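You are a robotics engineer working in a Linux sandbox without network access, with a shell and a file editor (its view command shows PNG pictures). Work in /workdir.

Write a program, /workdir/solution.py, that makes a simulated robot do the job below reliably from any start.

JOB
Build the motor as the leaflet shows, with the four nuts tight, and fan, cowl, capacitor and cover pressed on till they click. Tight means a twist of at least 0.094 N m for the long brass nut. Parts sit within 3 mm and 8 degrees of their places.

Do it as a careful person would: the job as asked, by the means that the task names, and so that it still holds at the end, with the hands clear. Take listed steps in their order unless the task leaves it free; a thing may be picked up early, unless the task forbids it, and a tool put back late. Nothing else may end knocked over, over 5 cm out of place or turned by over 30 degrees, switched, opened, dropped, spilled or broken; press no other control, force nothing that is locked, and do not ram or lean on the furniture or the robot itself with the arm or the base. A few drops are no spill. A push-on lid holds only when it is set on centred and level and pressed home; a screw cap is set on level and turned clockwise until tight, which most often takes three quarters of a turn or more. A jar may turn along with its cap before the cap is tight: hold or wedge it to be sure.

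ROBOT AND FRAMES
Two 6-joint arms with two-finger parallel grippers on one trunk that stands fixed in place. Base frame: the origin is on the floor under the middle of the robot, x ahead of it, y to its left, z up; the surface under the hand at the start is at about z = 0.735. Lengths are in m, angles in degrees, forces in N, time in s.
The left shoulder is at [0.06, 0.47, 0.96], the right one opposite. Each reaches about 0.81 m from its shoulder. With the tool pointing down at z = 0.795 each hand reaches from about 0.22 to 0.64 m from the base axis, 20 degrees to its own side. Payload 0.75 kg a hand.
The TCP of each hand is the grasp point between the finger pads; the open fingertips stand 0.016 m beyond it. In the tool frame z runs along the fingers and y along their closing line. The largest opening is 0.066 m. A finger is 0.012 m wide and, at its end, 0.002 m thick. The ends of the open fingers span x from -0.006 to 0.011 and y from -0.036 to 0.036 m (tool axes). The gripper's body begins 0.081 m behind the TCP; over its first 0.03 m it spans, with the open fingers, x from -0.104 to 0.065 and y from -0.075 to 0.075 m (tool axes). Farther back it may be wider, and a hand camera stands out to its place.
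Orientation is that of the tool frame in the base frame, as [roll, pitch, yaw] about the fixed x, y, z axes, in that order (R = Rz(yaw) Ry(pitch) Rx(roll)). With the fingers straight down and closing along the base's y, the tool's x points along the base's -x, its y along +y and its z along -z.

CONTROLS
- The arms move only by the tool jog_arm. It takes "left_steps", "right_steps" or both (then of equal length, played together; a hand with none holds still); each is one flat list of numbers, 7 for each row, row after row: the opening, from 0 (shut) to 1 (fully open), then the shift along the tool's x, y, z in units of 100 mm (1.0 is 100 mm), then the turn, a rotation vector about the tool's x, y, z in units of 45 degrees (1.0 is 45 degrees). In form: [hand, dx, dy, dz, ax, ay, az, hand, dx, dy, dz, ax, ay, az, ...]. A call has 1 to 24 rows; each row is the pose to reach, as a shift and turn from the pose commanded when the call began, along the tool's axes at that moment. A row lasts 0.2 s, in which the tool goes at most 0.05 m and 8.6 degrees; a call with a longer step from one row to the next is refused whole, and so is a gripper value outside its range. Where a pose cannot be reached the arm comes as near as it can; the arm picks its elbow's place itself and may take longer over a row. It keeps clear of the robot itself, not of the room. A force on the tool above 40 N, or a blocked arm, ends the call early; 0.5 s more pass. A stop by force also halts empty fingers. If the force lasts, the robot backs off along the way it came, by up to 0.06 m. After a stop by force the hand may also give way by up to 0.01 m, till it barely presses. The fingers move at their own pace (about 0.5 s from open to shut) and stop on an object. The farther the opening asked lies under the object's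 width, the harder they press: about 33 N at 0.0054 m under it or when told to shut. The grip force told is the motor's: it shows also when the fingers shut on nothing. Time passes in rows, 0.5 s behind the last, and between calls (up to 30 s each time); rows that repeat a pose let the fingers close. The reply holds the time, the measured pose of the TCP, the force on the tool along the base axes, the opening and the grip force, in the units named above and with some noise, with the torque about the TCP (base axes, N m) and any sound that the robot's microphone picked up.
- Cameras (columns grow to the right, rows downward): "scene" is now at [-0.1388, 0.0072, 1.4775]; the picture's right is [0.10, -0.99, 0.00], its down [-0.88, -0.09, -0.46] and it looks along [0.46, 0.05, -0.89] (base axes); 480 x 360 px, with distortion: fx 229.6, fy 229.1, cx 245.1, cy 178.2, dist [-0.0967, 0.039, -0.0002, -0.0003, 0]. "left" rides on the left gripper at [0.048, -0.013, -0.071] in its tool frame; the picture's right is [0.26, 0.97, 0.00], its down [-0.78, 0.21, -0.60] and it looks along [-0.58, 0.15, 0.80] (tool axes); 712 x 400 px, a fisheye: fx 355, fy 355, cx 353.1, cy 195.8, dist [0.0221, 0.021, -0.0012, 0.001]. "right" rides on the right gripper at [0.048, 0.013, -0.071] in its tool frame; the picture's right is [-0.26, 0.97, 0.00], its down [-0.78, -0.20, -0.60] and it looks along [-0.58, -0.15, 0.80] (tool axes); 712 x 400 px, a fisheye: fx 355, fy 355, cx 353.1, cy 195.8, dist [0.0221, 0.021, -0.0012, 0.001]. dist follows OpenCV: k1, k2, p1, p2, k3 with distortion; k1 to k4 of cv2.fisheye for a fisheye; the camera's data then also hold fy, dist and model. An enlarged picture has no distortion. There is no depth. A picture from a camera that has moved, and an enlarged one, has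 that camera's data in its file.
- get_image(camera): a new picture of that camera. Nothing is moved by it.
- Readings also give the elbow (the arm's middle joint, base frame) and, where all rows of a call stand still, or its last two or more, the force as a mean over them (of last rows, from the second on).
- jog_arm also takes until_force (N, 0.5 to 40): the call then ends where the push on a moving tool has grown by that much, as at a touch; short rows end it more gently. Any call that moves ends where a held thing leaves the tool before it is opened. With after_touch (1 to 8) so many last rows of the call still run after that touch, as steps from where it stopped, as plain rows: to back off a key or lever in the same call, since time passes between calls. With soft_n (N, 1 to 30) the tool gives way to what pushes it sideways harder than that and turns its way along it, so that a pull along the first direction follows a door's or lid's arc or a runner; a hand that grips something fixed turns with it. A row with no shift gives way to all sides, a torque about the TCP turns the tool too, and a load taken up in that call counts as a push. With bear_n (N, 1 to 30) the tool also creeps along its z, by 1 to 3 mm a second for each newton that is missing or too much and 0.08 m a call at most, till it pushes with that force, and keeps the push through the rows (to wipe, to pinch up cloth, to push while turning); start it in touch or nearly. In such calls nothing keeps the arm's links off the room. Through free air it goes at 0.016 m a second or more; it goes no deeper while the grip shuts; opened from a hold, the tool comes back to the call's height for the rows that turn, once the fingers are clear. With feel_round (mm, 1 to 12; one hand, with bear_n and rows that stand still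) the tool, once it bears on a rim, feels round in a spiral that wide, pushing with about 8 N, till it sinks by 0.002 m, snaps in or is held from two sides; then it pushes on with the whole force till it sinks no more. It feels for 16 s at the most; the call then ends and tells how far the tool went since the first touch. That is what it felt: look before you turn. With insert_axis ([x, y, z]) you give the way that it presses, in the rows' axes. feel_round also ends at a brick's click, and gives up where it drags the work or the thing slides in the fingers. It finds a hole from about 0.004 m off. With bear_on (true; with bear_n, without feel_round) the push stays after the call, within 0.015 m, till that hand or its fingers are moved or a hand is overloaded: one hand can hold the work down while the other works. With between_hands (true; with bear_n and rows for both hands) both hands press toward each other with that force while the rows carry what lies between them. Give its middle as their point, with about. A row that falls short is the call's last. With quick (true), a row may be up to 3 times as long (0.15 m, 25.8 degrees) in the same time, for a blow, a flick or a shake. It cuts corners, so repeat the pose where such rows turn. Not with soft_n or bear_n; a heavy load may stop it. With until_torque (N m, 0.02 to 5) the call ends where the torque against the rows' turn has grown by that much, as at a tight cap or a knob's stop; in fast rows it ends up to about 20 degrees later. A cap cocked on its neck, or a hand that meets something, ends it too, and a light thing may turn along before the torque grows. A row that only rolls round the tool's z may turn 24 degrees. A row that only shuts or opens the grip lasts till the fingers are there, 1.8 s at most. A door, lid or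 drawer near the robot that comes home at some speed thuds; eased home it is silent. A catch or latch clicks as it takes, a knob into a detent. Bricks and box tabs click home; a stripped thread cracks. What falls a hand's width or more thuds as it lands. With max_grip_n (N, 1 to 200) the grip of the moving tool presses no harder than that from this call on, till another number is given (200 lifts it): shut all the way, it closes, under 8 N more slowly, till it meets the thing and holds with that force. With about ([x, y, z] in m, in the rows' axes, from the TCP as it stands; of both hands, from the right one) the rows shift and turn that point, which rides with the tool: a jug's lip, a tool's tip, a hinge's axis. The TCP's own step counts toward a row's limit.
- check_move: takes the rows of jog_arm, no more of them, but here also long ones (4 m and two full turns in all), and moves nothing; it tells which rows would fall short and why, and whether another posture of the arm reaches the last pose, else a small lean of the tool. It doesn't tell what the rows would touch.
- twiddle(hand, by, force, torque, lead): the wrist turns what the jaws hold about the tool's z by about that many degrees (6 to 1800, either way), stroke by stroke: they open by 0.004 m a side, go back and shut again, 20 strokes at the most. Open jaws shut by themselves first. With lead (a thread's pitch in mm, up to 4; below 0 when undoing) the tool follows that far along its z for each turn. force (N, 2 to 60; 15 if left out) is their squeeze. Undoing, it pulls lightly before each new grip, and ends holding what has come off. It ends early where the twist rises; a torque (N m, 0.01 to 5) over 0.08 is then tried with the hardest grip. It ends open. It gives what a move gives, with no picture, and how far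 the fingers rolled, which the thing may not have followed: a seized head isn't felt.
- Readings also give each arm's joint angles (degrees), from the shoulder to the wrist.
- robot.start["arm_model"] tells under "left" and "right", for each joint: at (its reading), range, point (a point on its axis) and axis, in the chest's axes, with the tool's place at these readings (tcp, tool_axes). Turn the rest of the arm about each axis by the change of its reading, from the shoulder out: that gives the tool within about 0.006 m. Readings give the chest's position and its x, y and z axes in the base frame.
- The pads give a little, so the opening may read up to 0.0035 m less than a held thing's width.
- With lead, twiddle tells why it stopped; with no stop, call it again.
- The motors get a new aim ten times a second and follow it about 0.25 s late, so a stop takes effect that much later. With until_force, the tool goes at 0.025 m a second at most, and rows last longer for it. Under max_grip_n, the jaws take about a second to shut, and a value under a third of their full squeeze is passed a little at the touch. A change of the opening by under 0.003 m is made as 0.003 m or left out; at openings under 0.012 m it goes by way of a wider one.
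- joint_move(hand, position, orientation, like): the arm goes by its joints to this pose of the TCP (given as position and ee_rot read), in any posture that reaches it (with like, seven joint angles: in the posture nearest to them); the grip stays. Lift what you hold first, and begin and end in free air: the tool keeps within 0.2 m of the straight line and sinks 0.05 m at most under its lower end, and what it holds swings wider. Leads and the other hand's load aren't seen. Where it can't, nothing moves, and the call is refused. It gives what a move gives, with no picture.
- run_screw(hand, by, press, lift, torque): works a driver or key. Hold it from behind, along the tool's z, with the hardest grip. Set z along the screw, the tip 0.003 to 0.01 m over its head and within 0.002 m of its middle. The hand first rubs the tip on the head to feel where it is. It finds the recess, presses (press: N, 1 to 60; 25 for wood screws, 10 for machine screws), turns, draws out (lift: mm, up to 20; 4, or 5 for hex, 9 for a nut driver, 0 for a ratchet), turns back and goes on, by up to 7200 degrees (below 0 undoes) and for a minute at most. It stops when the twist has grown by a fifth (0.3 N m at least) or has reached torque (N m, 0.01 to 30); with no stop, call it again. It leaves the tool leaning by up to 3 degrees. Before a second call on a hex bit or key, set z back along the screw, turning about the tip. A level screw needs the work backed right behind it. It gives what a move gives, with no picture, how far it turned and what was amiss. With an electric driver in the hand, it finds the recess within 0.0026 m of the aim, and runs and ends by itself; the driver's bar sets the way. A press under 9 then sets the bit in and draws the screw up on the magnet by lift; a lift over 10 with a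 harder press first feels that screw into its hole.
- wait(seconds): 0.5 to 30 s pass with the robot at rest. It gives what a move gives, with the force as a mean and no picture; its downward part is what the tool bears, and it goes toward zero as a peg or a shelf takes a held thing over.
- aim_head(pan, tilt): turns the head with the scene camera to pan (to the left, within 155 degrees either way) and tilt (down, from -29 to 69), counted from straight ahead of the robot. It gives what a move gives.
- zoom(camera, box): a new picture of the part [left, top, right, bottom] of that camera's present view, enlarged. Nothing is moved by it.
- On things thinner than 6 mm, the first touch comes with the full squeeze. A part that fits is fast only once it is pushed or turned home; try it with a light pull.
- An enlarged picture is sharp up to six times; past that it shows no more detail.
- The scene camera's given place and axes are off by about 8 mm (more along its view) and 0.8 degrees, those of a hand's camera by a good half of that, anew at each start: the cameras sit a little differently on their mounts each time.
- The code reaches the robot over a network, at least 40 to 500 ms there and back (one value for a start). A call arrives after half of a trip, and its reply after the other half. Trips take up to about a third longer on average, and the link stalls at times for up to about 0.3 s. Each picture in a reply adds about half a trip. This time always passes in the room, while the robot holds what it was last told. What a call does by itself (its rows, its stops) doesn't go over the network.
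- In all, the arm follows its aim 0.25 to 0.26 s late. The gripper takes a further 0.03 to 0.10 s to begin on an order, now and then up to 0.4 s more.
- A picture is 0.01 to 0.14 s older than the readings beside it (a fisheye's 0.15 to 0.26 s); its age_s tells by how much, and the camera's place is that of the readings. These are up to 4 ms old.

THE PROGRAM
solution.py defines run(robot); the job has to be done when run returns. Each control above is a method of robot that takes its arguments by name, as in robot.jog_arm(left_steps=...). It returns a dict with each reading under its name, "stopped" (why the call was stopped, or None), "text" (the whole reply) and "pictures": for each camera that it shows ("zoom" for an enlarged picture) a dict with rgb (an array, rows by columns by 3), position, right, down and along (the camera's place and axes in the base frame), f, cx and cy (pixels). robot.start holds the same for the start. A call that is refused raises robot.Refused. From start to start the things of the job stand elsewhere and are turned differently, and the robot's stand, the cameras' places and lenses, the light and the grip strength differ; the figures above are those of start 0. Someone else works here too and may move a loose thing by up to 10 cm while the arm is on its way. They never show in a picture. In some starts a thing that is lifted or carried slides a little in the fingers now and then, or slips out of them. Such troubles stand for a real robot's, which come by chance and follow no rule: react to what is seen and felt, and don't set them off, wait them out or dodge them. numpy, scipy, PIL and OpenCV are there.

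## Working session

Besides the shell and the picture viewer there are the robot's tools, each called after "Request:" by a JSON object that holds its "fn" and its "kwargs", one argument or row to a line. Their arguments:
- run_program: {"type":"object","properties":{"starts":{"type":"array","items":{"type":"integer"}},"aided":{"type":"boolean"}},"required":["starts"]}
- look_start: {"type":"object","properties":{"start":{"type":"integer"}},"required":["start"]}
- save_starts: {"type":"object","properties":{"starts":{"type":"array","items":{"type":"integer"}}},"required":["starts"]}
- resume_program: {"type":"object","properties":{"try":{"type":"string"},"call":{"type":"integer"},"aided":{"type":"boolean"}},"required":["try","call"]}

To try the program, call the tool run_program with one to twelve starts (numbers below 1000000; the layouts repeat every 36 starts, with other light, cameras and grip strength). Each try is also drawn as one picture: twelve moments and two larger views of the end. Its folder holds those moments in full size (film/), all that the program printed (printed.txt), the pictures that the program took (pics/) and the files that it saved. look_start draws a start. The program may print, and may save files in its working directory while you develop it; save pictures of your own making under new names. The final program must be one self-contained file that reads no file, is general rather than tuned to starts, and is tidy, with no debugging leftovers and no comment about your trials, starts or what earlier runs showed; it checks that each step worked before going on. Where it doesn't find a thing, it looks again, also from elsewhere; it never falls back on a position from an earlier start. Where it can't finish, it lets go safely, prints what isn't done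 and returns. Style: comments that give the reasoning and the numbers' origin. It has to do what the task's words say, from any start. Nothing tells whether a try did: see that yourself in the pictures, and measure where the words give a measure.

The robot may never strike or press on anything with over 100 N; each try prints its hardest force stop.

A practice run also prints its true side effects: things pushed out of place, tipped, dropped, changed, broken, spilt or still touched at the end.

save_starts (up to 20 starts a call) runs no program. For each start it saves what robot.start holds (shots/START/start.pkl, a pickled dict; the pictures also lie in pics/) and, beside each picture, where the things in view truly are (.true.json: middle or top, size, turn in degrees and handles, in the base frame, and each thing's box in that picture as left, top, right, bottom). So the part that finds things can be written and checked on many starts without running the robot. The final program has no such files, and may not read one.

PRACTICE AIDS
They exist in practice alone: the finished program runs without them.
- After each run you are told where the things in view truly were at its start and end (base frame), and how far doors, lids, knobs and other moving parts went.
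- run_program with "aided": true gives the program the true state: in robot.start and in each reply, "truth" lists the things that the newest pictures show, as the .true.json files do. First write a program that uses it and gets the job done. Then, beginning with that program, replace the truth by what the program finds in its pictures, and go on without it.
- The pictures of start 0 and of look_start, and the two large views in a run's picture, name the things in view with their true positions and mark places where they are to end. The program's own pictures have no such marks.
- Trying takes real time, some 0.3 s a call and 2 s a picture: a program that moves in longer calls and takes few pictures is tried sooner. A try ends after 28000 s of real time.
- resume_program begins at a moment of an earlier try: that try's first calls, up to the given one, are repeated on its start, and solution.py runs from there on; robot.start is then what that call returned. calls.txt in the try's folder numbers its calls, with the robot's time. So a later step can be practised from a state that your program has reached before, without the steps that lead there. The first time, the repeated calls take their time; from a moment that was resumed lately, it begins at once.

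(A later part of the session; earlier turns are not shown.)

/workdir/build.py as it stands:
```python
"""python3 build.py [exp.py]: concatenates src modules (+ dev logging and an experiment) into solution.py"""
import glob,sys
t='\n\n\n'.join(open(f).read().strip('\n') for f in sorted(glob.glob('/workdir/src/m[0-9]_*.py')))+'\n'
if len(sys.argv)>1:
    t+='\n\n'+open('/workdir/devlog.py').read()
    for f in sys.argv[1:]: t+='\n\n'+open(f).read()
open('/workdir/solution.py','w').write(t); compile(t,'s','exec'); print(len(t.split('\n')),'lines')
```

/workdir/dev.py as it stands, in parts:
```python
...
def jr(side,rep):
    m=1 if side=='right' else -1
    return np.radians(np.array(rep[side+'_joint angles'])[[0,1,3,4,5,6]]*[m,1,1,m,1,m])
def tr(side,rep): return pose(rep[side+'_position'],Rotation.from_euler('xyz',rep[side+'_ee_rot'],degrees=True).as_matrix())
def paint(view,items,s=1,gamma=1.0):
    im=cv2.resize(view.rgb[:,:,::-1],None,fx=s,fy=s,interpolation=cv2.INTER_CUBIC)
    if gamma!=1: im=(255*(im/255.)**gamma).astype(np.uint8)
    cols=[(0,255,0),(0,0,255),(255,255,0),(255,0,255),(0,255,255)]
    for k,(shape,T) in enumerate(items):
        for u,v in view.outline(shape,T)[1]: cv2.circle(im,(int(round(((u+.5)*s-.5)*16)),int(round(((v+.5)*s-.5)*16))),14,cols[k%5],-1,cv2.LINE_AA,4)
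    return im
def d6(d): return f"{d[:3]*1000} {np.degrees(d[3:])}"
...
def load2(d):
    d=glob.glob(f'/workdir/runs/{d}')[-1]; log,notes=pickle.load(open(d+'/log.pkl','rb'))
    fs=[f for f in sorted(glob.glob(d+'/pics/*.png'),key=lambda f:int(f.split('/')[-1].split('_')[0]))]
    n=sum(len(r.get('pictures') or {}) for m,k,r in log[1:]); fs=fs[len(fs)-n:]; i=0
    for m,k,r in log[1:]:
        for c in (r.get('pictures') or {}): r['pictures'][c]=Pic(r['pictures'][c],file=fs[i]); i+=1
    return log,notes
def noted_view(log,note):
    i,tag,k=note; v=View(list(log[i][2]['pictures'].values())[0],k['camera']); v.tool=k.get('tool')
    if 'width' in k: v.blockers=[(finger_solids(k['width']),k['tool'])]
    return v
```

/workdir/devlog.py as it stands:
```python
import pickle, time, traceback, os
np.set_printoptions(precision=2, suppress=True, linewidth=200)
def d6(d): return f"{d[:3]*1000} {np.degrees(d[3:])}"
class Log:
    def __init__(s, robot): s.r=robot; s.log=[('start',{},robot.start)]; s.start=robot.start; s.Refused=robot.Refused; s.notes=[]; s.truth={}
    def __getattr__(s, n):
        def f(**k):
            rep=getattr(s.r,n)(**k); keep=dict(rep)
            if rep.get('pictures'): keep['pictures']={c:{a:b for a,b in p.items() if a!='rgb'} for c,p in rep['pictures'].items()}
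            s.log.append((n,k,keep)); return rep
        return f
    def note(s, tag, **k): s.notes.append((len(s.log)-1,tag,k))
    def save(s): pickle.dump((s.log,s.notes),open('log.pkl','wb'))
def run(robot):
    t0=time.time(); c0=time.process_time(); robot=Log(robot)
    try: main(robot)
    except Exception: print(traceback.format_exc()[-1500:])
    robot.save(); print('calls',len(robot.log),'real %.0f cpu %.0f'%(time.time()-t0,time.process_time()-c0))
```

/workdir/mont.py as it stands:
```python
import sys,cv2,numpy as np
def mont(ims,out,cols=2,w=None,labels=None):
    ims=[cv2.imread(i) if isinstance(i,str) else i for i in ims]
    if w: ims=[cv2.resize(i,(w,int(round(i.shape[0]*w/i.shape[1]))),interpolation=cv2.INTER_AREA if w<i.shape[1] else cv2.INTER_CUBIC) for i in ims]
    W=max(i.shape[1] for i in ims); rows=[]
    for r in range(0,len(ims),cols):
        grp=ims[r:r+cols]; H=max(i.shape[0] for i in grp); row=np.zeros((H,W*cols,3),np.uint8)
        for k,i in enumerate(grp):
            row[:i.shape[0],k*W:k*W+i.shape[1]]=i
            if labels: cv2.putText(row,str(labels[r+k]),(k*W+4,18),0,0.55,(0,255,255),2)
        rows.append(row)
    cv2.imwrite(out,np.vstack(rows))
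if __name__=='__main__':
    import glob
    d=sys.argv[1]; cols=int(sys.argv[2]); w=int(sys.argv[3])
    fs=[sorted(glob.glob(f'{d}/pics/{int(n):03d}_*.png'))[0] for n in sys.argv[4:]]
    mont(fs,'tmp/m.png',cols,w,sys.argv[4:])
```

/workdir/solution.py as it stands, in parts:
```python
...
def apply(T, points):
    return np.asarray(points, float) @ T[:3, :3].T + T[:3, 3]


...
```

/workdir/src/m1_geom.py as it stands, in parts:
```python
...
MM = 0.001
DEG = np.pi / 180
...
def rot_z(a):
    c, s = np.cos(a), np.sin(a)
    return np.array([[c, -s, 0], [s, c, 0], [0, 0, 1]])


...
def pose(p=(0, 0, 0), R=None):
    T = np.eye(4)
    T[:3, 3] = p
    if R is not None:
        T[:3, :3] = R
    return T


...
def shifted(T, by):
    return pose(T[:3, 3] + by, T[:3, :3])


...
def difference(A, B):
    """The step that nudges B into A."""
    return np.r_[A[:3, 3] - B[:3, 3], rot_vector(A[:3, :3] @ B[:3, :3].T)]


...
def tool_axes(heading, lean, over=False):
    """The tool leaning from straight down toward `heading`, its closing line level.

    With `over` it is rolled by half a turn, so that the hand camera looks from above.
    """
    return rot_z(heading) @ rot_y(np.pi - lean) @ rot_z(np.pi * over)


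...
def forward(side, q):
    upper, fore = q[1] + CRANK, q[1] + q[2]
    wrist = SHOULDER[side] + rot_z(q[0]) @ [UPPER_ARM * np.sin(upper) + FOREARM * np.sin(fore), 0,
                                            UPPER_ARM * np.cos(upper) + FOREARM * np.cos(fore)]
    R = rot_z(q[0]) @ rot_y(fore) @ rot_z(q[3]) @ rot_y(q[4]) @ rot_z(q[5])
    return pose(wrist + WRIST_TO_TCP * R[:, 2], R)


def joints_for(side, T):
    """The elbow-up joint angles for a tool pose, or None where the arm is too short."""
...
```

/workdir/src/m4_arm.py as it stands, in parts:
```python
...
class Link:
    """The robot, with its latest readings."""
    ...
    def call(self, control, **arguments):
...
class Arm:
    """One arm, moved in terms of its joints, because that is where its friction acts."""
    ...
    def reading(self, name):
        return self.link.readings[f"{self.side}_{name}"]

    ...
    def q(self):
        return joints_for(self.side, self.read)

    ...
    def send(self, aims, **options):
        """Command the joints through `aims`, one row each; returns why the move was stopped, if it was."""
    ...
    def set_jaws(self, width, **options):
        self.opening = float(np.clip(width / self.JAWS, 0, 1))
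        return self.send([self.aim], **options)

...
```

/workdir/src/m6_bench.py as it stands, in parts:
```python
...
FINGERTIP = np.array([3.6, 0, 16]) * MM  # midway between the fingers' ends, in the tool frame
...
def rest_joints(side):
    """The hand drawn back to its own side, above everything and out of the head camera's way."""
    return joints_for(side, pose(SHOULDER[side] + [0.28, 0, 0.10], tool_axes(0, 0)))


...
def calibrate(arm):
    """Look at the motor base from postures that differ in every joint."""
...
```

```bash
cd /workdir; cat > exp2.py <<'EOF'
def main(robot):
    link=Link(robot); M=np.array(robot.start['truth'][0]['centre'])+[0.125,-0.16,-0.009]
    s='right'; arm=Arm(link,s,np.eye(4))
    def jm(s,q):
        T=forward(s,q); link.call('joint_move',hand=s,position=[float(x) for x in T[:3,3]],orientation=[float(x) for x in Rotation.from_matrix(T[:3,:3]).as_euler('xyz',degrees=True)])
    jm('left',rest_joints('left'))
    T0=pose([0.47,-0.02,1.0],tool_axes(45*DEG,35*DEG)); q0=joints_for(s,T0); jm(s,q0); arm.aim=q0
    def ramp(to,n,tag,**k):
        arm.send(list(np.linspace(arm.aim,to,n+1)[1:])); robot.note(tag,aim=arm.aim,q=arm.q,n=n,**k)
    def wait(tag,**k): link.call('wait',seconds=1); robot.note(tag,aim=arm.aim,q=arm.q,n=0,**k)
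    if M[0]<.42:
      for j in range(6):
        e=np.eye(6)[j]*DEG; ramp(q0-2*e,6,'A',j=j); ramp(q0+1*e,12,'A',j=j); wait('A',j=j)
        for d,n in [(.05,1)]*5+[(.3,1)]*3+[(.3,5)]*3+[(1,2)]*2+[(1,10)]*2: ramp(arm.aim+d*e,n,'A',j=j)
        wait('A',j=j)
        for _ in range(10): ramp(arm.aim-(.1,.3,.2,.1,.1,.1)[j]*e,3,'A',j=j)
        wait('A',j=j)
    else:
      for per,n in ((2,1),(2,4),(4,2),(4,8),(1,2),(.5,1)):
        ramp(joints_for(s,shifted(T0,[0,0,.02])),6,'B0'); ramp(q0,10,'B',z=0,per=per)
        for i in range(1,13): ramp(joints_for(s,shifted(T0,[0,0,-per*i*MM])),n,'B',z=per*i,per=per)
        wait('B',z=per*12,per=per); wait('B',z=per*12,per=per)
      # decaying dither toward the middle of the dead band
      rng=np.random.default_rng(0)
      for rows in (8,12,20):
        for _ in range(6):
            ramp(q0+rng.normal(size=6)*2*DEG,4,'C0')
            t=np.arange(rows); amp=np.array([.5,1.5,1,.5,.5,.6])*DEG
            arm.send([q0+amp*(-1)**i*(1-i/(rows-1)) for i in t]); robot.note('C',aim=arm.aim,q=arm.q,n=rows)
EOF
python3 build.py exp2.py
```

```text
779 lines
```

Request:
{"fn": "run_program", "kwargs": {
  "starts": [0,15],
  "aided": true
}}

```text
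start 0: the program ran to its end; ended at 331 s after 182 calls; force stops 0; side effects: none; picture: runs/008_start0/film.png
truly, at the start (base frame, m): wave spring middle [0.267, 0.21, 0.756], turned -90.0 degrees; small ball bearing middle [0.267, 0.27, 0.757], turned -90.0 degrees; small ball bearing middle [0.267, 0.33, 0.757], turned -90.0 degrees; small stator middle [0.416, 0.22, 0.783], turned 41.0 degrees; small rotor middle [0.416, 0.309, 0.81], turned 132.0 degrees; top end shield middle [0.224, 0.099, 0.759], turned -162.0 degrees; tie rod washer middle [0.262, -0.1, 0.756], turned -90.0 degrees; tie rod washer middle [0.262, -0.148, 0.756], turned -90.0 degrees; tie rod washer middle [0.262, -0.196, 0.756], turned -90.0 degrees; tie rod washer middle [0.262, -0.244, 0.756], turned -90.0 degrees; slinger ring middle [0.477, 0.33, 0.755], turned -90.0 degrees; long brass nut middle [0.312, 0.235, 0.756], turned -49.0 degrees; long brass nut middle [0.384, -0.2, 0.756], turned 6.0 degrees; long brass nut middle [0.493, -0.274, 0.756], turned 135.0 degrees; long brass nut middle [0.309, -0.303, 0.756], turned 55.0 degrees; cooling fan middle [0.544, -0.207, 0.754], turned -161.0 degrees
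truly, at the end (base frame, m): wave spring middle [0.267, 0.21, 0.756], turned -90.0 degrees; small ball bearing middle [0.267, 0.27, 0.757], turned -90.0 degrees; small ball bearing middle [0.267, 0.33, 0.757], turned -90.0 degrees; small stator middle [0.416, 0.22, 0.783], turned 41.0 degrees; small rotor middle [0.416, 0.309, 0.81], turned 132.0 degrees; top end shield middle [0.224, 0.099, 0.759], turned -162.0 degrees; tie rod washer middle [0.262, -0.1, 0.756], turned -90.0 degrees; tie rod washer middle [0.262, -0.148, 0.756], turned -90.0 degrees; tie rod washer middle [0.262, -0.196, 0.756], turned -90.0 degrees; tie rod washer middle [0.262, -0.244, 0.756], turned -90.0 degrees; slinger ring middle [0.477, 0.33, 0.755], turned -90.0 degrees; long brass nut middle [0.312, 0.235, 0.756], turned -49.0 degrees; long brass nut middle [0.384, -0.2, 0.756], turned 6.0 degrees; long brass nut middle [0.493, -0.274, 0.756], turned 135.0 degrees; long brass nut middle [0.309, -0.303, 0.756], turned 55.0 degrees; cooling fan middle [0.544, -0.207, 0.754], turned -161.0 degrees
calls 183 real 277 cpu 1

start 15: the program ran to its end; ended at 225 s after 134 calls; force stops 0; side effects: none; picture: runs/008_start15/film.png
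truly, at the start (base frame, m): wave spring middle [0.317, 0.06, 0.756], turned -90.0 degrees; small ball bearing middle [0.317, 0.12, 0.757], turned -90.0 degrees; small ball bearing middle [0.317, 0.18, 0.757], turned -90.0 degrees; small stator middle [0.393, 0.053, 0.783], turned -161.0 degrees; small rotor middle [0.329, 0.233, 0.81], turned -4.0 degrees; top end shield middle [0.572, 0.073, 0.759], turned -154.0 degrees; tie rod washer middle [0.312, -0.25, 0.756], turned -90.0 degrees; tie rod washer middle [0.312, -0.298, 0.756], turned -90.0 degrees; tie rod washer middle [0.312, -0.346, 0.756], turned -90.0 degrees; tie rod washer middle [0.312, -0.394, 0.756], turned -90.0 degrees; slinger ring middle [0.527, 0.18, 0.755], turned -90.0 degrees; long brass nut middle [0.275, -0.48, 0.756], turned 94.0 degrees; long brass nut middle [0.407, -0.277, 0.756], turned -52.0 degrees; long brass nut middle [0.606, -0.226, 0.744], turned -59.0 degrees; long brass nut middle [0.367, -0.478, 0.756], turned 147.0 degrees; cooling fan middle [0.319, -0.111, 0.754], turned -97.0 degrees
truly, at the end (base frame, m): wave spring middle [0.317, 0.06, 0.756], turned -90.0 degrees; small ball bearing middle [0.317, 0.12, 0.757], turned -90.0 degrees; small ball bearing middle [0.317, 0.18, 0.757], turned -90.0 degrees; small stator middle [0.393, 0.053, 0.783], turned -161.0 degrees; small rotor middle [0.329, 0.233, 0.81], turned -4.0 degrees; top end shield middle [0.572, 0.073, 0.759], turned -154.0 degrees; tie rod washer middle [0.312, -0.25, 0.756], turned -90.0 degrees; tie rod washer middle [0.312, -0.298, 0.756], turned -90.0 degrees; tie rod washer middle [0.312, -0.346, 0.756], turned -90.0 degrees; tie rod washer middle [0.312, -0.394, 0.756], turned -90.0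 degrees; slinger ring middle [0.527, 0.18, 0.755], turned -90.0 degrees; long brass nut middle [0.407, -0.277, 0.756], turned -52.0 degrees; long brass nut middle [0.606, -0.226, 0.744], turned -59.0 degrees; long brass nut middle [0.367, -0.478, 0.756], turned 147.0 degrees; cooling fan middle [0.319, -0.111, 0.754], turned -97.0 degrees; fan cowl middle [0.482, -0.348, 0.763], turned 51.0 degrees
calls 135 real 183 cpu 1
```

```bash
cd /workdir; python3 -c "import matplotlib; print(matplotlib.__version__)"; cat > an7.py <<'EOF'
from dev import *
log,notes=load2('008_start0')
for j in range(6):
    N=[k for i,t,k in notes if t=='A' and k['j']==j]
    print('joint',j,'lag',np.degrees([k['q'][j]-k['aim'][j] for k in N]).round(2).tolist())
    o=np.degrees([k['q']-k['aim'] for k in N[2:]]); print('   others range',np.ptp(o,axis=0))
print([k['n'] for k in N])
log,notes=load2('008_start15')
B=[k for i,t,k in notes if t=='B']
for b in range(6):
    N=B[15*b:15*b+15]; E=np.array([difference(forward('right',k['q']),forward('right',k['aim']))[:3]*1000 for k in N]); E=E@rot_z(45*DEG)
    print(N[1]['per'],N[1]['n'],'\n rad',E[:,0].round(1),'\n tan',E[:,1].round(1),'\n z  ',E[:,2].round(1)); 
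    if b in(0,3): print(np.degrees([k['q']-k['aim'] for k in N]).T[[0,1,2,4]])
for i,t,k in notes:
    if t=='C': print(k['n'],np.degrees(k['q']-k['aim']),(difference(forward('right',k['q']),forward('right',k['aim']))[:3]*1000@rot_z(45*DEG)).round(1))
EOF
python3 an7.py
```

```text
joint 0 lag [0.42, -0.13, -0.14, -0.19, -0.24, -0.27, -0.32, -0.35, -0.52, -0.43, -0.35, -0.47, -0.32, -0.4, -0.37, -0.36, -0.31, -0.38, -0.36, -0.26, -0.13, -0.02, 0.07, 0.17, 0.27, 0.34, 0.42, 0.36, 0.3, 0.27]
   others range [0.94 0.22 0.26 0.61 0.64 0.64]
joint 1 lag [2.38, 0.38, 0.39, 0.35, 0.32, 0.32, 0.38, 0.61, 0.62, 0.55, 0.35, 0.31, 0.36, 0.48, 0.48, 0.21, 0.42, 0.63, 0.67, 0.99, 1.28, 1.61, 1.87, 2.12, 2.13, 2.27, 2.02, 2.07, 2.21, 2.22]
   others range [0.22 2.06 0.4  0.47 0.91 0.28]
joint 2 lag [1.52, 0.51, 0.56, 0.48, 0.47, 0.51, 0.56, 0.65, 0.64, 1.05, 0.83, 0.62, 0.82, 0.55, 0.95, 0.44, 0.23, 0.42, 0.51, 0.76, 0.97, 0.96, 1.03, 1.18, 1.38, 0.88, 0.93, 1.15, 0.83, 0.92]
   others range [0.06 0.49 1.15 0.53 1.01 0.16]
joint 3 lag [-0.01, -0.28, -0.29, -0.34, -0.39, -0.44, -0.51, -0.11, 0.13, -0.17, -0.01, 0.16, -0.24, -0.09, 0.15, -0.03, 0.18, -0.4, -0.42, -0.32, -0.32, -0.23, -0.13, 0.12, 0.12, 0.22, -0.08, 0.02, 0.12, 0.13]
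   others range [0.08 0.16 0.22 0.73 0.65 0.27]
joint 4 lag [0.09, -0.54, -0.43, -0.48, -0.37, -0.44, -0.14, -0.15, -0.26, -0.46, -0.43, -0.42, -0.15, -0.42, -0.48, -0.55, -0.56, -0.2, -0.19, -0.08, -0.14, -0.21, -0.09, 0.03, -0.12, -0.1, 0.01, -0.26, -0.19, -0.21]
   others range [0.11 0.16 0.23 0.25 0.59 0.22]
joint 5 lag [0.05, -0.76, -0.76, -0.81, -0.88, -0.77, -0.82, -0.88, -1.23, -0.42, -0.72, -0.94, -0.45, -0.6, -0.76, -0.43, -0.67, -0.86, -0.49, -0.39, -0.26, -0.18, -0.03, -0.02, 0.19, 0.3, -0.08, -0.12, -0.02, -0.02]
   others range [0.08 0.12 0.49 0.81 0.6  1.54]
[6, 12, 0, 1, 1, 1, 1, 1, 1, 1, 1, 5, 5, 5, 2, 2, 10, 10, 0, 3, 3, 3, 3, 3, 3, 3, 3, 3, 3, 0]
2 1 
 rad [-0.8 -1.  -1.6 -1.  -1.1 -1.6 -1.1 -1.1 -1.5 -0.8 -1.5 -1.2 -1.  -1.6 -1.7] 
 tan [-0.3 -0.6 -0.5 -0.6 -0.2 -0.5 -0.3 -0.4 -0.5 -0.4 -0.5 -0.5 -0.4 -0.4 -0.4] 
 z   [-8.  -7.1 -8.3 -7.3 -7.1 -8.1 -6.8 -6.3 -7.2 -6.4 -7.7 -6.8 -6.7 -7.4 -7.9]
[[-0.05 -0.08 -0.06 -0.07 -0.06 -0.09 -0.06 -0.07 -0.05 -0.08 -0.05 -0.09 -0.06 -0.06 -0.06]
 [ 0.72  0.66  0.56  0.62  0.6   0.63  0.59  0.59  0.59  0.64  0.62  0.59  0.64  0.6   0.59]
 [-0.11 -0.19  0.21 -0.04 -0.06  0.02 -0.08 -0.18 -0.05 -0.26  0.   -0.09 -0.19 -0.02  0.09]
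 [ 0.59  0.72  0.43  0.52  0.54  0.64  0.59  0.69  0.66  0.7   0.58  0.59  0.65  0.62  0.52]]
2 4 
 rad [-0.8 -0.5 -0.8 -1.4 -1.3 -0.9 -1.1 -1.3 -1.1 -1.2 -1.4 -0.8 -1.1 -1.2 -1.2] 
 tan [-0.4  0.1 -0.3 -0.3 -0.3 -0.4 -0.3 -0.4 -0.4 -0.1 -0.3 -0.2 -0.4 -0.4 -0.1] 
 z   [-14.4 -13.6 -13.8 -14.2 -12.2 -11.6 -11.3 -11.   -9.   -9.4  -8.7  -6.7  -6.3  -6.8  -7.3]
4 2 
 rad [-0.4 -0.5 -0.8 -0.8 -0.4 -1.  -0.6 -0.7 -0.8 -1.5 -0.8 -1.1 -0.8 -1.  -1.1] 
 tan [-0.1 -0.1 -0.2 -0.1 -0.1 -0.3 -0.1 -0.3 -0.4 -0.4 -0.3 -0.6 -0.6 -0.6 -0.4] 
 z   [-15.  -14.  -12.4 -11.5  -9.3  -8.6  -6.1  -6.3  -5.8  -7.1  -5.5  -5.4  -5.8  -6.3  -6.9]
4 8 
 rad [-0.5 -0.2 -0.5 -0.8 -1.1 -0.8 -1.  -0.8 -0.7 -0.5 -1.3 -0.9 -1.3 -1.3 -1.6] 
 tan [ 0.1  0.1  0.1 -0.1  0.   0.1 -0.  -0.4 -0.3 -0.2 -0.3 -0.2 -0.1 -0.2 -0.3] 
 z   [-19.2 -16.7 -15.3 -14.4 -13.4 -11.2  -9.9  -7.5  -6.7  -5.6  -6.1  -6.7  -7.1  -7.6  -8.1]
[[-0.01 -0.01 -0.   -0.02 -0.   -0.02 -0.02 -0.06 -0.05 -0.06 -0.07 -0.06 -0.05 -0.06 -0.07]
 [ 1.78  1.61  1.52  1.37  1.23  1.13  0.99  0.83  0.76  0.71  0.57  0.68  0.64  0.7   0.68]
 [-0.13 -0.22 -0.35 -0.23 -0.16 -0.33 -0.31 -0.43 -0.44 -0.53 -0.2  -0.27 -0.12 -0.16 -0.03]
 [ 0.66  0.61  0.82  0.76  0.72  0.8   0.82  0.9   0.87  0.91  0.72  0.68  0.57  0.65  0.54]]
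1 2 
 rad [-0.8 -0.6 -0.4 -0.4 -0.4 -0.4 -0.3 -0.6 -0.8 -0.8 -0.8 -1.3 -1.3 -1.4 -1.4] 
 tan [ 0.1  0.   0.1  0.1  0.1  0.1 -0.1 -0.  -0.  -0.  -0.3 -0.1 -0.2 -0.1 -0.1] 
 z   [-20.4 -19.4 -18.7 -17.7 -16.9 -16.4 -16.1 -16.2 -15.9 -15.  -15.4 -15.8 -14.9 -15.  -15.1]
0.5 1 
 rad [-1.  -1.  -0.9 -1.  -1.  -0.9 -1.  -1.  -0.8 -0.8 -0.6 -0.6 -0.6 -0.7 -0.8] 
 tan [-0.3 -0.3 -0.4 -0.3 -0.3 -0.1 -0.1 -0.1 -0.1  0.1  0.1 -0.  -0.  -0.1 -0.1] 
 z   [-18.2 -17.8 -17.5 -17.1 -16.6 -16.6 -16.1 -15.6 -15.6 -15.3 -14.8 -14.7 -14.3 -14.4 -14.6]
8 [ 0.02  1.14  0.58  0.16  0.48 -0.37] [ -2.8   0.4 -17.1]
8 [-0.03  1.39  0.22  0.1   0.39 -0.12] [ -1.1  -0.1 -17.1]
8 [ 0.09  1.3   0.68 -0.03  0.42  0.16] [ -3.    0.7 -19.5]
8 [-0.05  1.2   0.66 -0.12 -0.05  0.09] [ -1.5  -0.9 -17.3]
8 [-0.08  1.28  0.56 -0.01  0.06 -0.09] [ -1.4  -1.  -17.7]
8 [ 0.04  1.12  0.92 -0.14 -0.03 -0.15] [ -2.5  -0.1 -18.4]
12 [ 0.01  1.21  0.5   0.16 -0.11 -0.13] [ -0.8   0.5 -16.2]
12 [-0.    1.25  0.57 -0.33  0.1   0.19] [ -1.6  -1.  -17.5]
12 [-0.02  1.02  0.45 -0.21  0.65  0.  ] [ -2.8  -1.  -15.2]
12 [-0.04  1.14  0.58  0.03  0.28 -0.  ] [ -2.2  -0.5 -16.8]
12 [ 0.01  1.17  0.52  0.18  0.7  -0.23] [ -3.3   0.3 -17.5]
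12 [-0.06  1.18  0.54  0.06  0.38 -0.03] [ -2.3  -0.6 -17.1]
20 [ 0.06  1.3   0.42 -0.22  0.4   0.17] [ -1.9  -0.1 -17.5]
20 [ 0.07  1.18  0.45 -0.11  0.39  0.1 ] [ -2.1   0.4 -16.4]
20 [-0.01  1.16  0.38 -0.12  0.26 -0.05] [ -1.4  -0.6 -15.6]
20 [ 0.01  1.3   0.69 -0.23  0.53  0.22] [ -3.3  -0.7 -19.7]
20 [-0.01  1.21  0.49 -0.13  0.12 -0.03] [ -1.3  -0.5 -16.5]
20 [ 0.11  1.38  0.44 -0.01  0.39  0.41] [ -2.    1.  -18.5]Traceback (most recent call last):
  File "<string>", line 1, in <module>
    import matplotlib; print(matplotlib.__version__)
    ^^^^^^^^^^^^^^^^^
ModuleNotFoundError: No module named 'matplotlib'
```

```bash
cd /workdir; cat > an8.py <<'EOF'
from dev import *
log,notes=load2('008_start0')
R=[r for m,k,r in log[5:] if 'left_position' in r]
print('idle pos sd',np.std([r['left_position'] for r in R[20:]],0)*1000,'rot sd',np.std([np.degrees(difference(tr('left',r),tr('left',R[-1]))[3:]) for r in R[20:]],0),'joints',np.std([r['left_joint angles'] for r in R[20:]],0))
print([r['left_ee_rot'] for r in R[-8:]]); print([r['left_position'] for r in R[-8:]])
print('IK-joints',np.degrees(np.std([joints_for('right',tr('right',r))-jr('right',r) for r in R],0)),np.degrees(np.mean([joints_for('right',tr('right',r))-jr('right',r) for r in R],0)))
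d=np.array([difference(forward('right',jr('right',r)),tr('right',r)) for r in R]); print(d6(d.mean(0)),d6(d.std(0)))
for j in range(6):
    N=[(jr('right',log[i][2]),k) for i,t,k in notes if t=='A' and k['j']==j]
    print('joint',j,'lag',np.degrees([q[j]-k['aim'][j] for q,k in N]).round(2).tolist())
    o=np.degrees([q-k['aim'] for q,k in N[2:]]); print('   others range',np.ptp(o,axis=0))
EOF
python3 an8.py
```

```text
idle pos sd [0.04 0.11 0.16] rot sd [0.   0.03 0.  ] joints [0.   0.06 0.   0.   0.   0.   0.04]
[[179.8, -1.1, 179.8], [179.8, -1.1, 179.8], [179.8, -1.1, 179.8], [179.8, -1.1, 179.8], [179.8, -1.1, 179.8], [179.8, -1.1, 179.8], [179.8, -1.1, 179.8], [179.8, -1.1, 179.8]]
[[0.3388, 0.4699, 1.0555], [0.3388, 0.4699, 1.0555], [0.3388, 0.4699, 1.0555], [0.3388, 0.4699, 1.0555], [0.3388, 0.4699, 1.0555], [0.3388, 0.4699, 1.0555], [0.3388, 0.4699, 1.0555], [0.3388, 0.4699, 1.0555]]
IK-joints [0.03 0.04 0.06 0.06 0.06 0.06] [ 0.   -0.01  0.04 -0.   -0.08  0.05]
[-0.06 -0.08  0.03] [-0.06  0.01  0.04] [0.25 0.25 0.34] [0.05 0.05 0.05]
joint 0 lag [0.42, -0.18, -0.18, -0.23, -0.28, -0.23, -0.28, -0.33, -0.53, -0.43, -0.33, -0.43, -0.33, -0.43, -0.33, -0.33, -0.33, -0.43, -0.33, -0.23, -0.13, -0.03, 0.07, 0.17, 0.27, 0.37, 0.37, 0.37, 0.27, 0.27]
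   others range [0.9 0.2 0.1 0.6 0.6 0.7]
joint 1 lag [2.47, 0.37, 0.37, 0.32, 0.37, 0.32, 0.37, 0.62, 0.62, 0.62, 0.42, 0.32, 0.42, 0.52, 0.52, 0.22, 0.42, 0.62, 0.62, 1.02, 1.32, 1.62, 1.82, 2.12, 2.12, 2.32, 2.02, 2.02, 2.22, 2.22]
   others range [0.2 2.1 0.3 0.5 0.8 0.2]
joint 2 lag [1.56, 0.46, 0.56, 0.51, 0.46, 0.51, 0.56, 0.61, 0.51, 1.01, 0.81, 0.61, 0.81, 0.51, 0.81, 0.41, 0.11, 0.41, 0.51, 0.71, 0.91, 0.91, 1.01, 1.11, 1.31, 0.91, 0.81, 1.01, 0.81, 0.91]
   others range [0.  0.5 1.2 0.5 1.  0. ]
joint 3 lag [-0.01, -0.31, -0.31, -0.36, -0.41, -0.36, -0.41, -0.06, 0.04, -0.16, -0.06, 0.04, -0.16, -0.06, 0.14, -0.06, 0.24, -0.46, -0.46, -0.36, -0.26, -0.16, -0.06, 0.14, 0.04, 0.14, -0.06, 0.04, 0.14, 0.14]
   others range [0.  0.1 0.2 0.7 0.5 0. ]
joint 4 lag [0.2, -0.4, -0.3, -0.35, -0.4, -0.45, -0.1, -0.15, -0.15, -0.35, -0.45, -0.25, -0.05, -0.35, -0.45, -0.45, -0.45, -0.25, -0.25, -0.05, 0.05, -0.05, 0.05, 0.15, 0.05, 0.05, 0.15, -0.15, -0.05, -0.05]
   others range [0.  0.1 0.2 0.2 0.6 0. ]
joint 5 lag [-0.02, -0.82, -0.82, -0.87, -0.92, -0.97, -1.02, -0.97, -1.17, -0.57, -0.87, -1.07, -0.37, -0.67, -0.67, -0.57, -0.67, -0.87, -0.57, -0.47, -0.37, -0.17, -0.07, 0.03, 0.13, 0.23, -0.27, -0.17, -0.07, -0.07]
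   others range [0.1 0.  0.3 0.7 0.5 1.4]
```

```bash
cd /workdir; cat > an9.py <<'EOF'
from dev import *
log,notes=load2('008_start0')
for j in (1,5):
    N=[k for i,t,k in notes if t=='A' and k['j']==j]; p=N[1]
    for k in N[2:]:
        print(j,k['n'],'%5.2f'%np.degrees(k['aim']-p['aim'])[j],np.degrees(k['q']-k['aim']),(difference(forward('right',k['q']),forward('right',k['aim']))[:3]*1000@rot_z(45*DEG)).round(1)); p=k
print(np.degrees(k['aim']))
EOF
python3 an9.py
```

```text
1 0  0.00 [ 0.14  0.39  0.69  0.19  0.02 -0.28] [-2.4  1.8 -9.1]
1 1  0.05 [ 0.16  0.35  0.71  0.04 -0.01 -0.16] [-2.5  1.7 -8.7]
1 1  0.05 [ 0.12  0.32  0.73  0.07 -0.05 -0.21] [-2.4  1.3 -8.5]
1 1  0.05 [ 0.11  0.32  0.67  0.07 -0.14 -0.22] [-2.   1.2 -7.9]
1 1  0.05 [ 0.11  0.38  0.78  0.06 -0.35 -0.21] [-1.7  1.2 -8.8]
1 1  0.05 [ 0.12  0.61  0.76 -0.15  0.19 -0.06] [ -3.1   0.7 -12.2]
1 1  0.30 [ 0.12  0.62  0.63 -0.15  0.01 -0.05] [ -2.2   0.7 -11. ]
1 1  0.30 [ 0.1   0.55  0.74 -0.1   0.27 -0.1 ] [ -3.4   0.6 -11.5]
1 1  0.30 [ 0.08  0.35  0.78  0.01 -0.18 -0.18] [-2.3  0.8 -8.9]
1 5  0.30 [ 0.1   0.31  0.81 -0.05 -0.16 -0.03] [-2.6  0.8 -8.6]
1 5  0.30 [ 0.09  0.36  0.84  0.05 -0.15 -0.  ] [-2.8  0.9 -9.4]
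1 5  0.30 [ 0.07  0.48  0.77  0.25  0.19 -0.15] [ -3.6   1.1 -10.9]
1 2  1.00 [ 0.01  0.48  0.81  0.06 -0.04 -0.21] [ -3.2   0.1 -10.6]
1 2  1.00 [ 0.03  0.21  0.96 -0.01 -0.52 -0.21] [-2.4  0.2 -8. ]
1 10  1.00 [ 0.02  0.42  0.84  0.17 -0.11 -0.23] [ -3.4   0.4 -10. ]
1 10  1.00 [ 0.03  0.63  0.83 -0.08  0.2  -0.12] [ -4.7  -0.2 -12.6]
1 0  0.00 [ 0.03  0.67  0.79 -0.08  0.21 -0.12] [ -4.5  -0.2 -12.7]
1 3 -0.30 [ 0.01  0.99  0.69  0.04 -0.02 -0.22] [ -3.6  -0.  -15.1]
1 3 -0.30 [-0.01  1.28  0.71  0.08  0.26 -0.26] [ -4.7  -0.2 -18.8]
1 3 -0.30 [-0.02  1.61  0.56 -0.18  0.4  -0.29] [ -4.6  -1.  -21.5]
1 3 -0.30 [-0.03  1.87  0.75 -0.22 -0.16 -0.26] [ -3.8  -1.1 -24.6]
1 3 -0.30 [ 0.    2.12  0.75 -0.14  0.2  -0.2 ] [ -5.   -0.6 -27.8]
1 3 -0.30 [-0.01  2.13  0.59  0.02 -0.07 -0.23] [ -3.4  -0.2 -26.5]
1 3 -0.30 [ 0.01  2.27  0.62  0.02  0.07 -0.21] [ -3.9  -0.1 -28.4]
1 3 -0.30 [ 0.    2.02  0.79  0.1  -0.35 -0.11] [ -3.    0.1 -26.2]
1 3 -0.30 [-0.01  2.07  0.71  0.04 -0.12 -0.18] [ -3.3  -0.2 -26.6]
1 3 -0.30 [-0.03  2.21  0.73  0.07  0.11 -0.21] [ -4.   -0.4 -28.7]
1 0  0.00 [-0.06  2.22  0.63  0.09  0.21 -0.26] [ -3.8  -0.6 -28.2]
5 0  0.00 [-0.22  0.94  1.07  0.23 -0.22 -0.76] [ -2.5  -1.8 -17.2]
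5 1  0.05 [-0.22  0.94  1.06  0.23 -0.2  -0.81] [ -2.5  -1.8 -17.1]
5 1  0.05 [-0.23  0.95  1.03  0.23 -0.19 -0.88] [ -2.5  -1.9 -17.1]
5 1  0.05 [-0.2   0.95  1.03  0.14 -0.19 -0.77] [ -2.5  -1.9 -17.1]
5 1  0.05 [-0.2   0.95  1.03  0.14 -0.19 -0.82] [ -2.5  -1.9 -17.1]
5 1  0.05 [-0.21  0.94  1.05  0.15 -0.2  -0.88] [ -2.5  -2.  -17.1]
5 1  0.30 [-0.26  0.93  1.07  0.43 -0.22 -1.23] [ -2.5  -1.7 -17.1]
5 1  0.30 [-0.21  0.94  1.03  0.07 -0.18 -0.42] [ -2.5  -2.2 -17. ]
5 1  0.30 [-0.21  0.94  1.03  0.07 -0.18 -0.72] [ -2.5  -2.2 -17. ]
5 5  0.30 [-0.25  0.95  1.    0.29 -0.08 -0.94] [ -2.7  -2.  -17.1]
5 5  0.30 [-0.27  1.02  0.88  0.2   0.06 -0.45] [ -2.6  -2.5 -17.2]
5 5  0.30 [-0.26  1.03  0.84  0.12  0.1  -0.6 ] [ -2.5  -2.5 -17.1]
5 2  1.00 [-0.27  0.97  0.93  0.2  -0.28 -0.76] [ -1.8  -2.4 -16.4]
5 2  1.00 [-0.21  0.93  1.04 -0.21 -0.45 -0.43] [ -1.7  -2.8 -16.4]
5 10  1.00 [-0.26  0.92  1.33 -0.   -0.5  -0.67] [ -2.6  -2.9 -18.3]
5 10  1.00 [-0.26  0.94  1.11  0.46 -0.04 -0.86] [ -3.3  -1.7 -17.9]
5 0  0.00 [-0.21  0.99  1.02  0.05 -0.15 -0.49] [ -2.5  -2.3 -17.5]
5 3 -0.10 [-0.21  0.99  1.02  0.05 -0.15 -0.39] [ -2.5  -2.3 -17.5]
5 3 -0.10 [-0.21  0.93  1.16  0.02 -0.32 -0.26] [ -2.5  -2.3 -17.5]
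5 3 -0.10 [-0.22  0.94  1.12  0.02 -0.29 -0.18] [ -2.5  -2.3 -17.4]
5 3 -0.10 [-0.21  0.96  1.09 -0.17 -0.24 -0.03] [ -2.5  -2.8 -17.4]
5 3 -0.10 [-0.25  0.97  1.05 -0.2  -0.21 -0.02] [ -2.4  -3.3 -17.4]
5 3 -0.10 [-0.22  0.98  1.03 -0.35 -0.18  0.19] [ -2.4  -3.4 -17.4]
5 3 -0.10 [-0.21  0.97  1.07 -0.35 -0.21  0.3 ] [ -2.5  -3.3 -17.5]
5 3 -0.10 [-0.19  0.91  1.19  0.16 -0.33 -0.08] [ -2.7  -1.7 -17.5]
5 3 -0.10 [-0.23  0.93  1.14  0.07 -0.28 -0.12] [ -2.6  -2.3 -17.5]
5 3 -0.10 [-0.23  0.93  1.14  0.07 -0.28 -0.02] [ -2.6  -2.3 -17.5]
5 0  0.00 [-0.23  0.93  1.14  0.07 -0.28 -0.02] [ -2.6  -2.3 -17.5]
[48.28 28.63 67.34 -2.49 49.1  10.37]
```

```bash
cd /workdir
cat > exp3.py <<'EOF'
def main(robot):
    link=Link(robot); M=np.array(robot.start['truth'][0]['centre'])+[0.125,-0.16,-0.009]
    s='right'; arm=Arm(link,s,np.eye(4))
    def jm(s,q):
        T=forward(s,q); m=1 if s=='right' else -1; d=np.degrees(q)
        return link.call('joint_move',hand=s,position=[float(x) for x in T[:3,3]],orientation=[float(x) for x in Rotation.from_matrix(T[:3,:3]).as_euler('xyz',degrees=True)],like=[float(x) for x in (m*d[0],d[1],0,d[2],m*d[3],d[4],m*d[5])])
    jm('left',rest_joints('left'))
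    T0=pose([0.47,-0.02,1.0],tool_axes(45*DEG,35*DEG)); q0=joints_for(s,T0); jm(s,q0); arm.aim=q0
    def go(to,tag,**k):
        r=jm(s,to); arm.aim=to; robot.note(tag,aim=arm.aim,q=arm.q,n=r['time_s'],**k)
    if M[0]<.42:
      for j in (0,1,3,4):
        e=np.eye(6)[j]*DEG; go(q0-2*e,'A',j=j); go(q0+1*e,'A',j=j)
        for d in [.05]*5+[.3]*3+[1]*2: go(arm.aim+d*e,'A',j=j)
        for _ in range(10): go(arm.aim-(.1,.3,.2,.1,.1,.1)[j]*e,'A',j=j)
      print(link.readings['text'][-600:])
    else:
      # press the shut fingertips on the base plate's free corner / tray
      arm.set_jaws(0)
      P=M+[0.0,-0.04,0]; P=np.array([.46,-.26,.747]); R=tool_axes(30*DEG,25*DEG); T=pose(P-R@FINGERTIP,R)
      q=joints_for(s,shifted(T,[0,0,.2])); jm(s,q); q=joints_for(s,shifted(T,[0,0,.05])); jm(s,q); arm.aim=q
      for z in list(range(40,-25,-4))+list(range(-20,30,6)):
          arm.send([joints_for(s,shifted(T,[0,0,z*MM]))]); link.call('wait',seconds=1); 
          print(z,((apply(arm.read,FINGERTIP)-P)/MM).round(1),np.degrees(arm.q-arm.aim),arm.reading('contact_force'))
          if arm.reading('contact_force')[2]>25: break
      for z in (30,24,20,16,12,8,4,0):
          try: go(joints_for(s,shifted(T,[0,0,z*MM])),'D'); print('jm',z,((apply(arm.read,FINGERTIP)-P)/MM).round(1),arm.reading('contact_force'))
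          except Trouble as e: print(z,e)
      arm.send([joints_for(s,shifted(T,[0,0,.1]))])
EOF
python3 build.py exp3.py
```

```text
779 lines
```

Request:
{"fn": "run_program", "kwargs": {
  "starts": [0,15],
  "aided": true
}}

```text
start 0: the program ran to its end; ended at 118 s after 90 calls; force stops 0; side effects: none; picture: runs/009_start0/film.png
truly, at the start (base frame, m): wave spring middle [0.267, 0.21, 0.756], turned -90.0 degrees; small ball bearing middle [0.267, 0.27, 0.757], turned -90.0 degrees; small ball bearing middle [0.267, 0.33, 0.757], turned -90.0 degrees; small stator middle [0.416, 0.22, 0.783], turned 41.0 degrees; small rotor middle [0.416, 0.309, 0.81], turned 132.0 degrees; top end shield middle [0.224, 0.099, 0.759], turned -162.0 degrees; tie rod washer middle [0.262, -0.1, 0.756], turned -90.0 degrees; tie rod washer middle [0.262, -0.148, 0.756], turned -90.0 degrees; tie rod washer middle [0.262, -0.196, 0.756], turned -90.0 degrees; tie rod washer middle [0.262, -0.244, 0.756], turned -90.0 degrees; slinger ring middle [0.477, 0.33, 0.755], turned -90.0 degrees; long brass nut middle [0.312, 0.235, 0.756], turned -49.0 degrees; long brass nut middle [0.384, -0.2, 0.756], turned 6.0 degrees; long brass nut middle [0.493, -0.274, 0.756], turned 135.0 degrees; long brass nut middle [0.309, -0.303, 0.756], turned 55.0 degrees; cooling fan middle [0.544, -0.207, 0.754], turned -161.0 degrees
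truly, at the end (base frame, m): wave spring middle [0.267, 0.21, 0.756], turned -90.0 degrees; small ball bearing middle [0.267, 0.27, 0.757], turned -90.0 degrees; small ball bearing middle [0.267, 0.33, 0.757], turned -90.0 degrees; small stator middle [0.416, 0.22, 0.783], turned 41.0 degrees; small rotor middle [0.416, 0.309, 0.81], turned 132.0 degrees; top end shield middle [0.224, 0.099, 0.759], turned -162.0 degrees; tie rod washer middle [0.262, -0.1, 0.756], turned -90.0 degrees; tie rod washer middle [0.262, -0.148, 0.756], turned -90.0 degrees; tie rod washer middle [0.262, -0.196, 0.756], turned -90.0 degrees; tie rod washer middle [0.262, -0.244, 0.756], turned -90.0 degrees; slinger ring middle [0.477, 0.33, 0.755], turned -90.0 degrees; long brass nut middle [0.312, 0.235, 0.756], turned -49.0 degrees; long brass nut middle [0.384, -0.2, 0.756], turned 6.0 degrees; long brass nut middle [0.493, -0.274, 0.756], turned 135.0 degrees; long brass nut middle [0.309, -0.303, 0.756], turned 55.0 degrees; cooling fan middle [0.544, -0.207, 0.754], turned -161.0 degrees
: [0.02, -0.04, 0.04]
left_gripper_width: 0.066
left_finger_force: 0.0
left_joint angles: [0.2, -14.4, 0.0, 106.5, -0.2, 89.1, 0.0]
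left_elbow: [0.043, 0.4701, 1.2649]
right_position: [0.4631, -0.0299, 0.9759]
right_ee_rot: [-179.3, 29.6, -134.7]
right_contact_force: [-0.4, 0.7, -0.5]
right_ft_torque: [0.0, 0.04, 0.06]
right_gripper_width: 0.066
right_finger_force: 0.0
right_joint angles: [48.2, 30.0, 0.0, 67.8, -2.7, 52.8, 4.1]
right_elbow: [0.1939, -0.3201, 1.1899]
chest position: [-0.0, 0.0001, 0.96]
chest axes: [[1.0, 0.0, 0.0], [0.0, 1.0, 0.0], [0.0, 0.0, 1.0]]
head pan, tilt: [6.0, 62.5]
calls 91 real 106 cpu 0

start 15: the program ran to its end; ended at 49 s after 42 calls; force stops 0; side effects: none; picture: runs/009_start15/film.png
truly, at the start (base frame, m): wave spring middle [0.317, 0.06, 0.756], turned -90.0 degrees; small ball bearing middle [0.317, 0.12, 0.757], turned -90.0 degrees; small ball bearing middle [0.317, 0.18, 0.757], turned -90.0 degrees; small stator middle [0.393, 0.053, 0.783], turned -161.0 degrees; small rotor middle [0.329, 0.233, 0.81], turned -4.0 degrees; top end shield middle [0.572, 0.073, 0.759], turned -154.0 degrees; tie rod washer middle [0.312, -0.25, 0.756], turned -90.0 degrees; tie rod washer middle [0.312, -0.298, 0.756], turned -90.0 degrees; tie rod washer middle [0.312, -0.346, 0.756], turned -90.0 degrees; tie rod washer middle [0.312, -0.394, 0.756], turned -90.0 degrees; slinger ring middle [0.527, 0.18, 0.755], turned -90.0 degrees; long brass nut middle [0.275, -0.48, 0.756], turned 94.0 degrees; long brass nut middle [0.407, -0.277, 0.756], turned -52.0 degrees; long brass nut middle [0.606, -0.226, 0.744], turned -59.0 degrees; long brass nut middle [0.367, -0.478, 0.756], turned 147.0 degrees; cooling fan middle [0.319, -0.111, 0.754], turned -97.0 degrees
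truly, at the end (base frame, m): wave spring middle [0.317, 0.06, 0.756], turned -90.0 degrees; small ball bearing middle [0.317, 0.12, 0.757], turned -90.0 degrees; small ball bearing middle [0.317, 0.18, 0.757], turned -90.0 degrees; small stator middle [0.393, 0.053, 0.783], turned -161.0 degrees; small rotor middle [0.329, 0.233, 0.81], turned -4.0 degrees; top end shield middle [0.572, 0.073, 0.759], turned -154.0 degrees; tie rod washer middle [0.312, -0.25, 0.756], turned -90.0 degrees; tie rod washer middle [0.312, -0.298, 0.756], turned -90.0 degrees; tie rod washer middle [0.312, -0.346, 0.756], turned -90.0 degrees; tie rod washer middle [0.312, -0.394, 0.756], turned -90.0 degrees; slinger ring middle [0.527, 0.18, 0.755], turned -90.0 degrees; long brass nut middle [0.407, -0.277, 0.756], turned -52.0 degrees; long brass nut middle [0.367, -0.478, 0.756], turned 147.0 degrees; cooling fan middle [0.319, -0.111, 0.754], turned -97.0 degrees; fan cowl middle [0.482, -0.348, 0.763], turned 51.0 degrees; white capacitor middle [0.548, -0.118, 0.773], turned -157.0 degrees
40 [-2.1 -0.4 36.5] [ 0.06  0.41 -0.06 -0.03  0.35  0.35] [0.7, 0.7, 1.3]
36 [-2.6 -0.8 32.2] [ 0.04  0.4   0.01 -0.03  0.39  0.34] [0.9, -0.3, 2.1]
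32 [-2.8 -1.  28.2] [0.03 0.35 0.14 0.07 0.21 0.22] [0.9, 0.4, 0.9]
28 [-3.  -1.1 24.7] [ 0.03  0.27  0.11 -0.04  0.42  0.33] [0.2, 1.1, 1.2]
24 [-3.4 -1.3 20.4] [-0.    0.27  0.21  0.31  0.34  0.05] [0.5, -0.4, 1.1]
20 [-3.6 -1.3 16. ] [0.01 0.33 0.17 0.23 0.41 0.14] [0.2, 0.2, 1.7]
16 [-3.6 -1.5 12.1] [ 0.04  0.33  0.1  -0.21  0.57  0.5 ] [-0.6, -0.7, 2.1]
12 [-3.8 -1.6  7.6] [-0.04  0.37  0.23  0.61  0.33 -0.37] [-0.5, 0.1, 1.8]
8 [-3.7 -1.5  4. ] [-0.01  0.32  0.19  0.28  0.4   0.07] [-0.2, 0.0, 1.9]
4 [-4.  -1.8  0.9] [ 0.01  0.14  0.29 -0.15  0.47  0.42] [-1.4, -0.2, 5.8]
0 [-2.3 -1.   0.7] [-0.02 -0.32  0.27  0.12  0.46  0.33] [-5.1, -2.4, 12.2]
-4 [-0.4 -0.2  1.1] [-0.05 -0.9   0.33  0.42  0.39  0.  ] [-7.5, -3.7, 19.4]
-8 [1.  0.8 0.7] [ 0.   -1.36  0.3  -0.14  0.46  0.52] [-9.6, -4.7, 24.7]
-12 [2.8 1.7 0.7] [-0.   -1.86  0.28 -0.06  0.49  0.45] [-13.0, -5.8, 28.3]
jm 30 [-5.1 -1.3 17.3] [2.9, 1.3, -1.8]
jm 24 [-3.4 -1.3 17.9] [1.1, 0.1, -0.1]
jm 20 [-2.4 -0.9 16.6] [-0.2, -0.4, 1.1]
jm 16 [-2.5 -1.  12.9] [0.2, 0.9, 1.3]
jm 12 [-2.6 -1.6  8.4] [0.6, 0.6, 1.8]
jm 8 [-2.7 -1.2  4.8] [0.6, -0.1, 1.4]
jm 4 [-3.  -1.2  0.9] [0.6, 1.4, 1.7]
jm 0 [-1.8 -0.8  1.1] [-4.0, -0.6, 11.5]
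calls 43 real 51 cpu 0
```

```bash
cd /workdir; cat > an9.py <<'EOF'
from dev import *
log,notes=load2('009_start0')
for j in (0,1,3,4):
    N=[k for i,t,k in notes if t=='A' and k['j']==j]
    print('joint',j,'lag',np.degrees([k['q'][j]-k['aim'][j] for k in N]).round(2).tolist())
    o=np.degrees([k['q']-k['aim'] for k in N[2:]]); print('   others range',np.ptp(o,axis=0), 'dt',np.diff([k['n'] for k in N]).mean())
EOF
python3 an9.py
```

```text
joint 0 lag [0.12, -0.14, -0.18, -0.23, -0.29, -0.3, -0.34, -0.38, -0.3, -0.35, -0.12, -0.16, -0.04, 0.06, 0.18, 0.3, 0.38, 0.4, 0.42, 0.4, 0.32, 0.33]
   others range [0.8  0.15 0.31 0.73 0.87 0.45] dt 1.280952380952381
joint 1 lag [2.15, 0.46, 0.52, 0.51, 0.48, 0.57, 0.55, 0.54, 0.51, 0.55, 0.53, 0.38, 0.73, 1.06, 1.31, 1.63, 1.95, 2.2, 2.21, 2.14, 2.25, 2.13]
   others range [0.08 1.87 0.26 0.32 0.83 0.19] dt 1.2904761904761906
joint 3 lag [0.23, -0.36, -0.27, -0.33, -0.4, -0.45, -0.5, 0.02, 0.09, -0.05, 0.04, 0.18, 0.3, 0.27, 0.37, 0.28, 0.37, 0.19, 0.28, 0.39, 0.29, 0.39]
   others range [0.08 0.48 0.2  0.89 0.34 0.28] dt 1.29047619047619
joint 4 lag [0.56, -0.06, 0.14, 0.14, -0.18, -0.23, -0.31, -0.26, -0.36, -0.23, 0.4, 0.26, 0.23, 0.37, 0.59, 0.06, 0.18, 0.28, 0.22, 0.35, 0.57, 0.42]
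   others range [0.04 0.31 0.21 0.5  0.95 0.14] dt 1.2666666666666664
```

```bash
cd /workdir
cat > an10.py <<'EOF'
from dev import *
log,notes=load2(sys.argv[1]); want=sys.argv[4:]
N=[n for n in notes if any(w in n[1] for w in want)]
print([(n[0],n[1]) for n in N])
mont([paint(noted_view(log,n),[],gamma=.8) for n in N],'tmp/m.png',int(sys.argv[2]),int(sys.argv[3]),[n[0] for n in N])
EOF
python3 an10.py 007_start0 4 480 stator rotor shield cover cap cowl stand
```

```text
[(54, 'small stator'), (56, 'small stator'), (58, 'small stator'), (60, 'small rotor'), (62, 'small rotor'), (64, 'small rotor'), (67, 'top end shield'), (69, 'top end shield'), (82, 'stand'), (84, 'stand'), (86, 'stand'), (142, 'cowl'), (144, 'cowl'), (146, 'cowl'), (148, 'cover'), (150, 'cover'), (152, 'cap'), (154, 'cap')]
```

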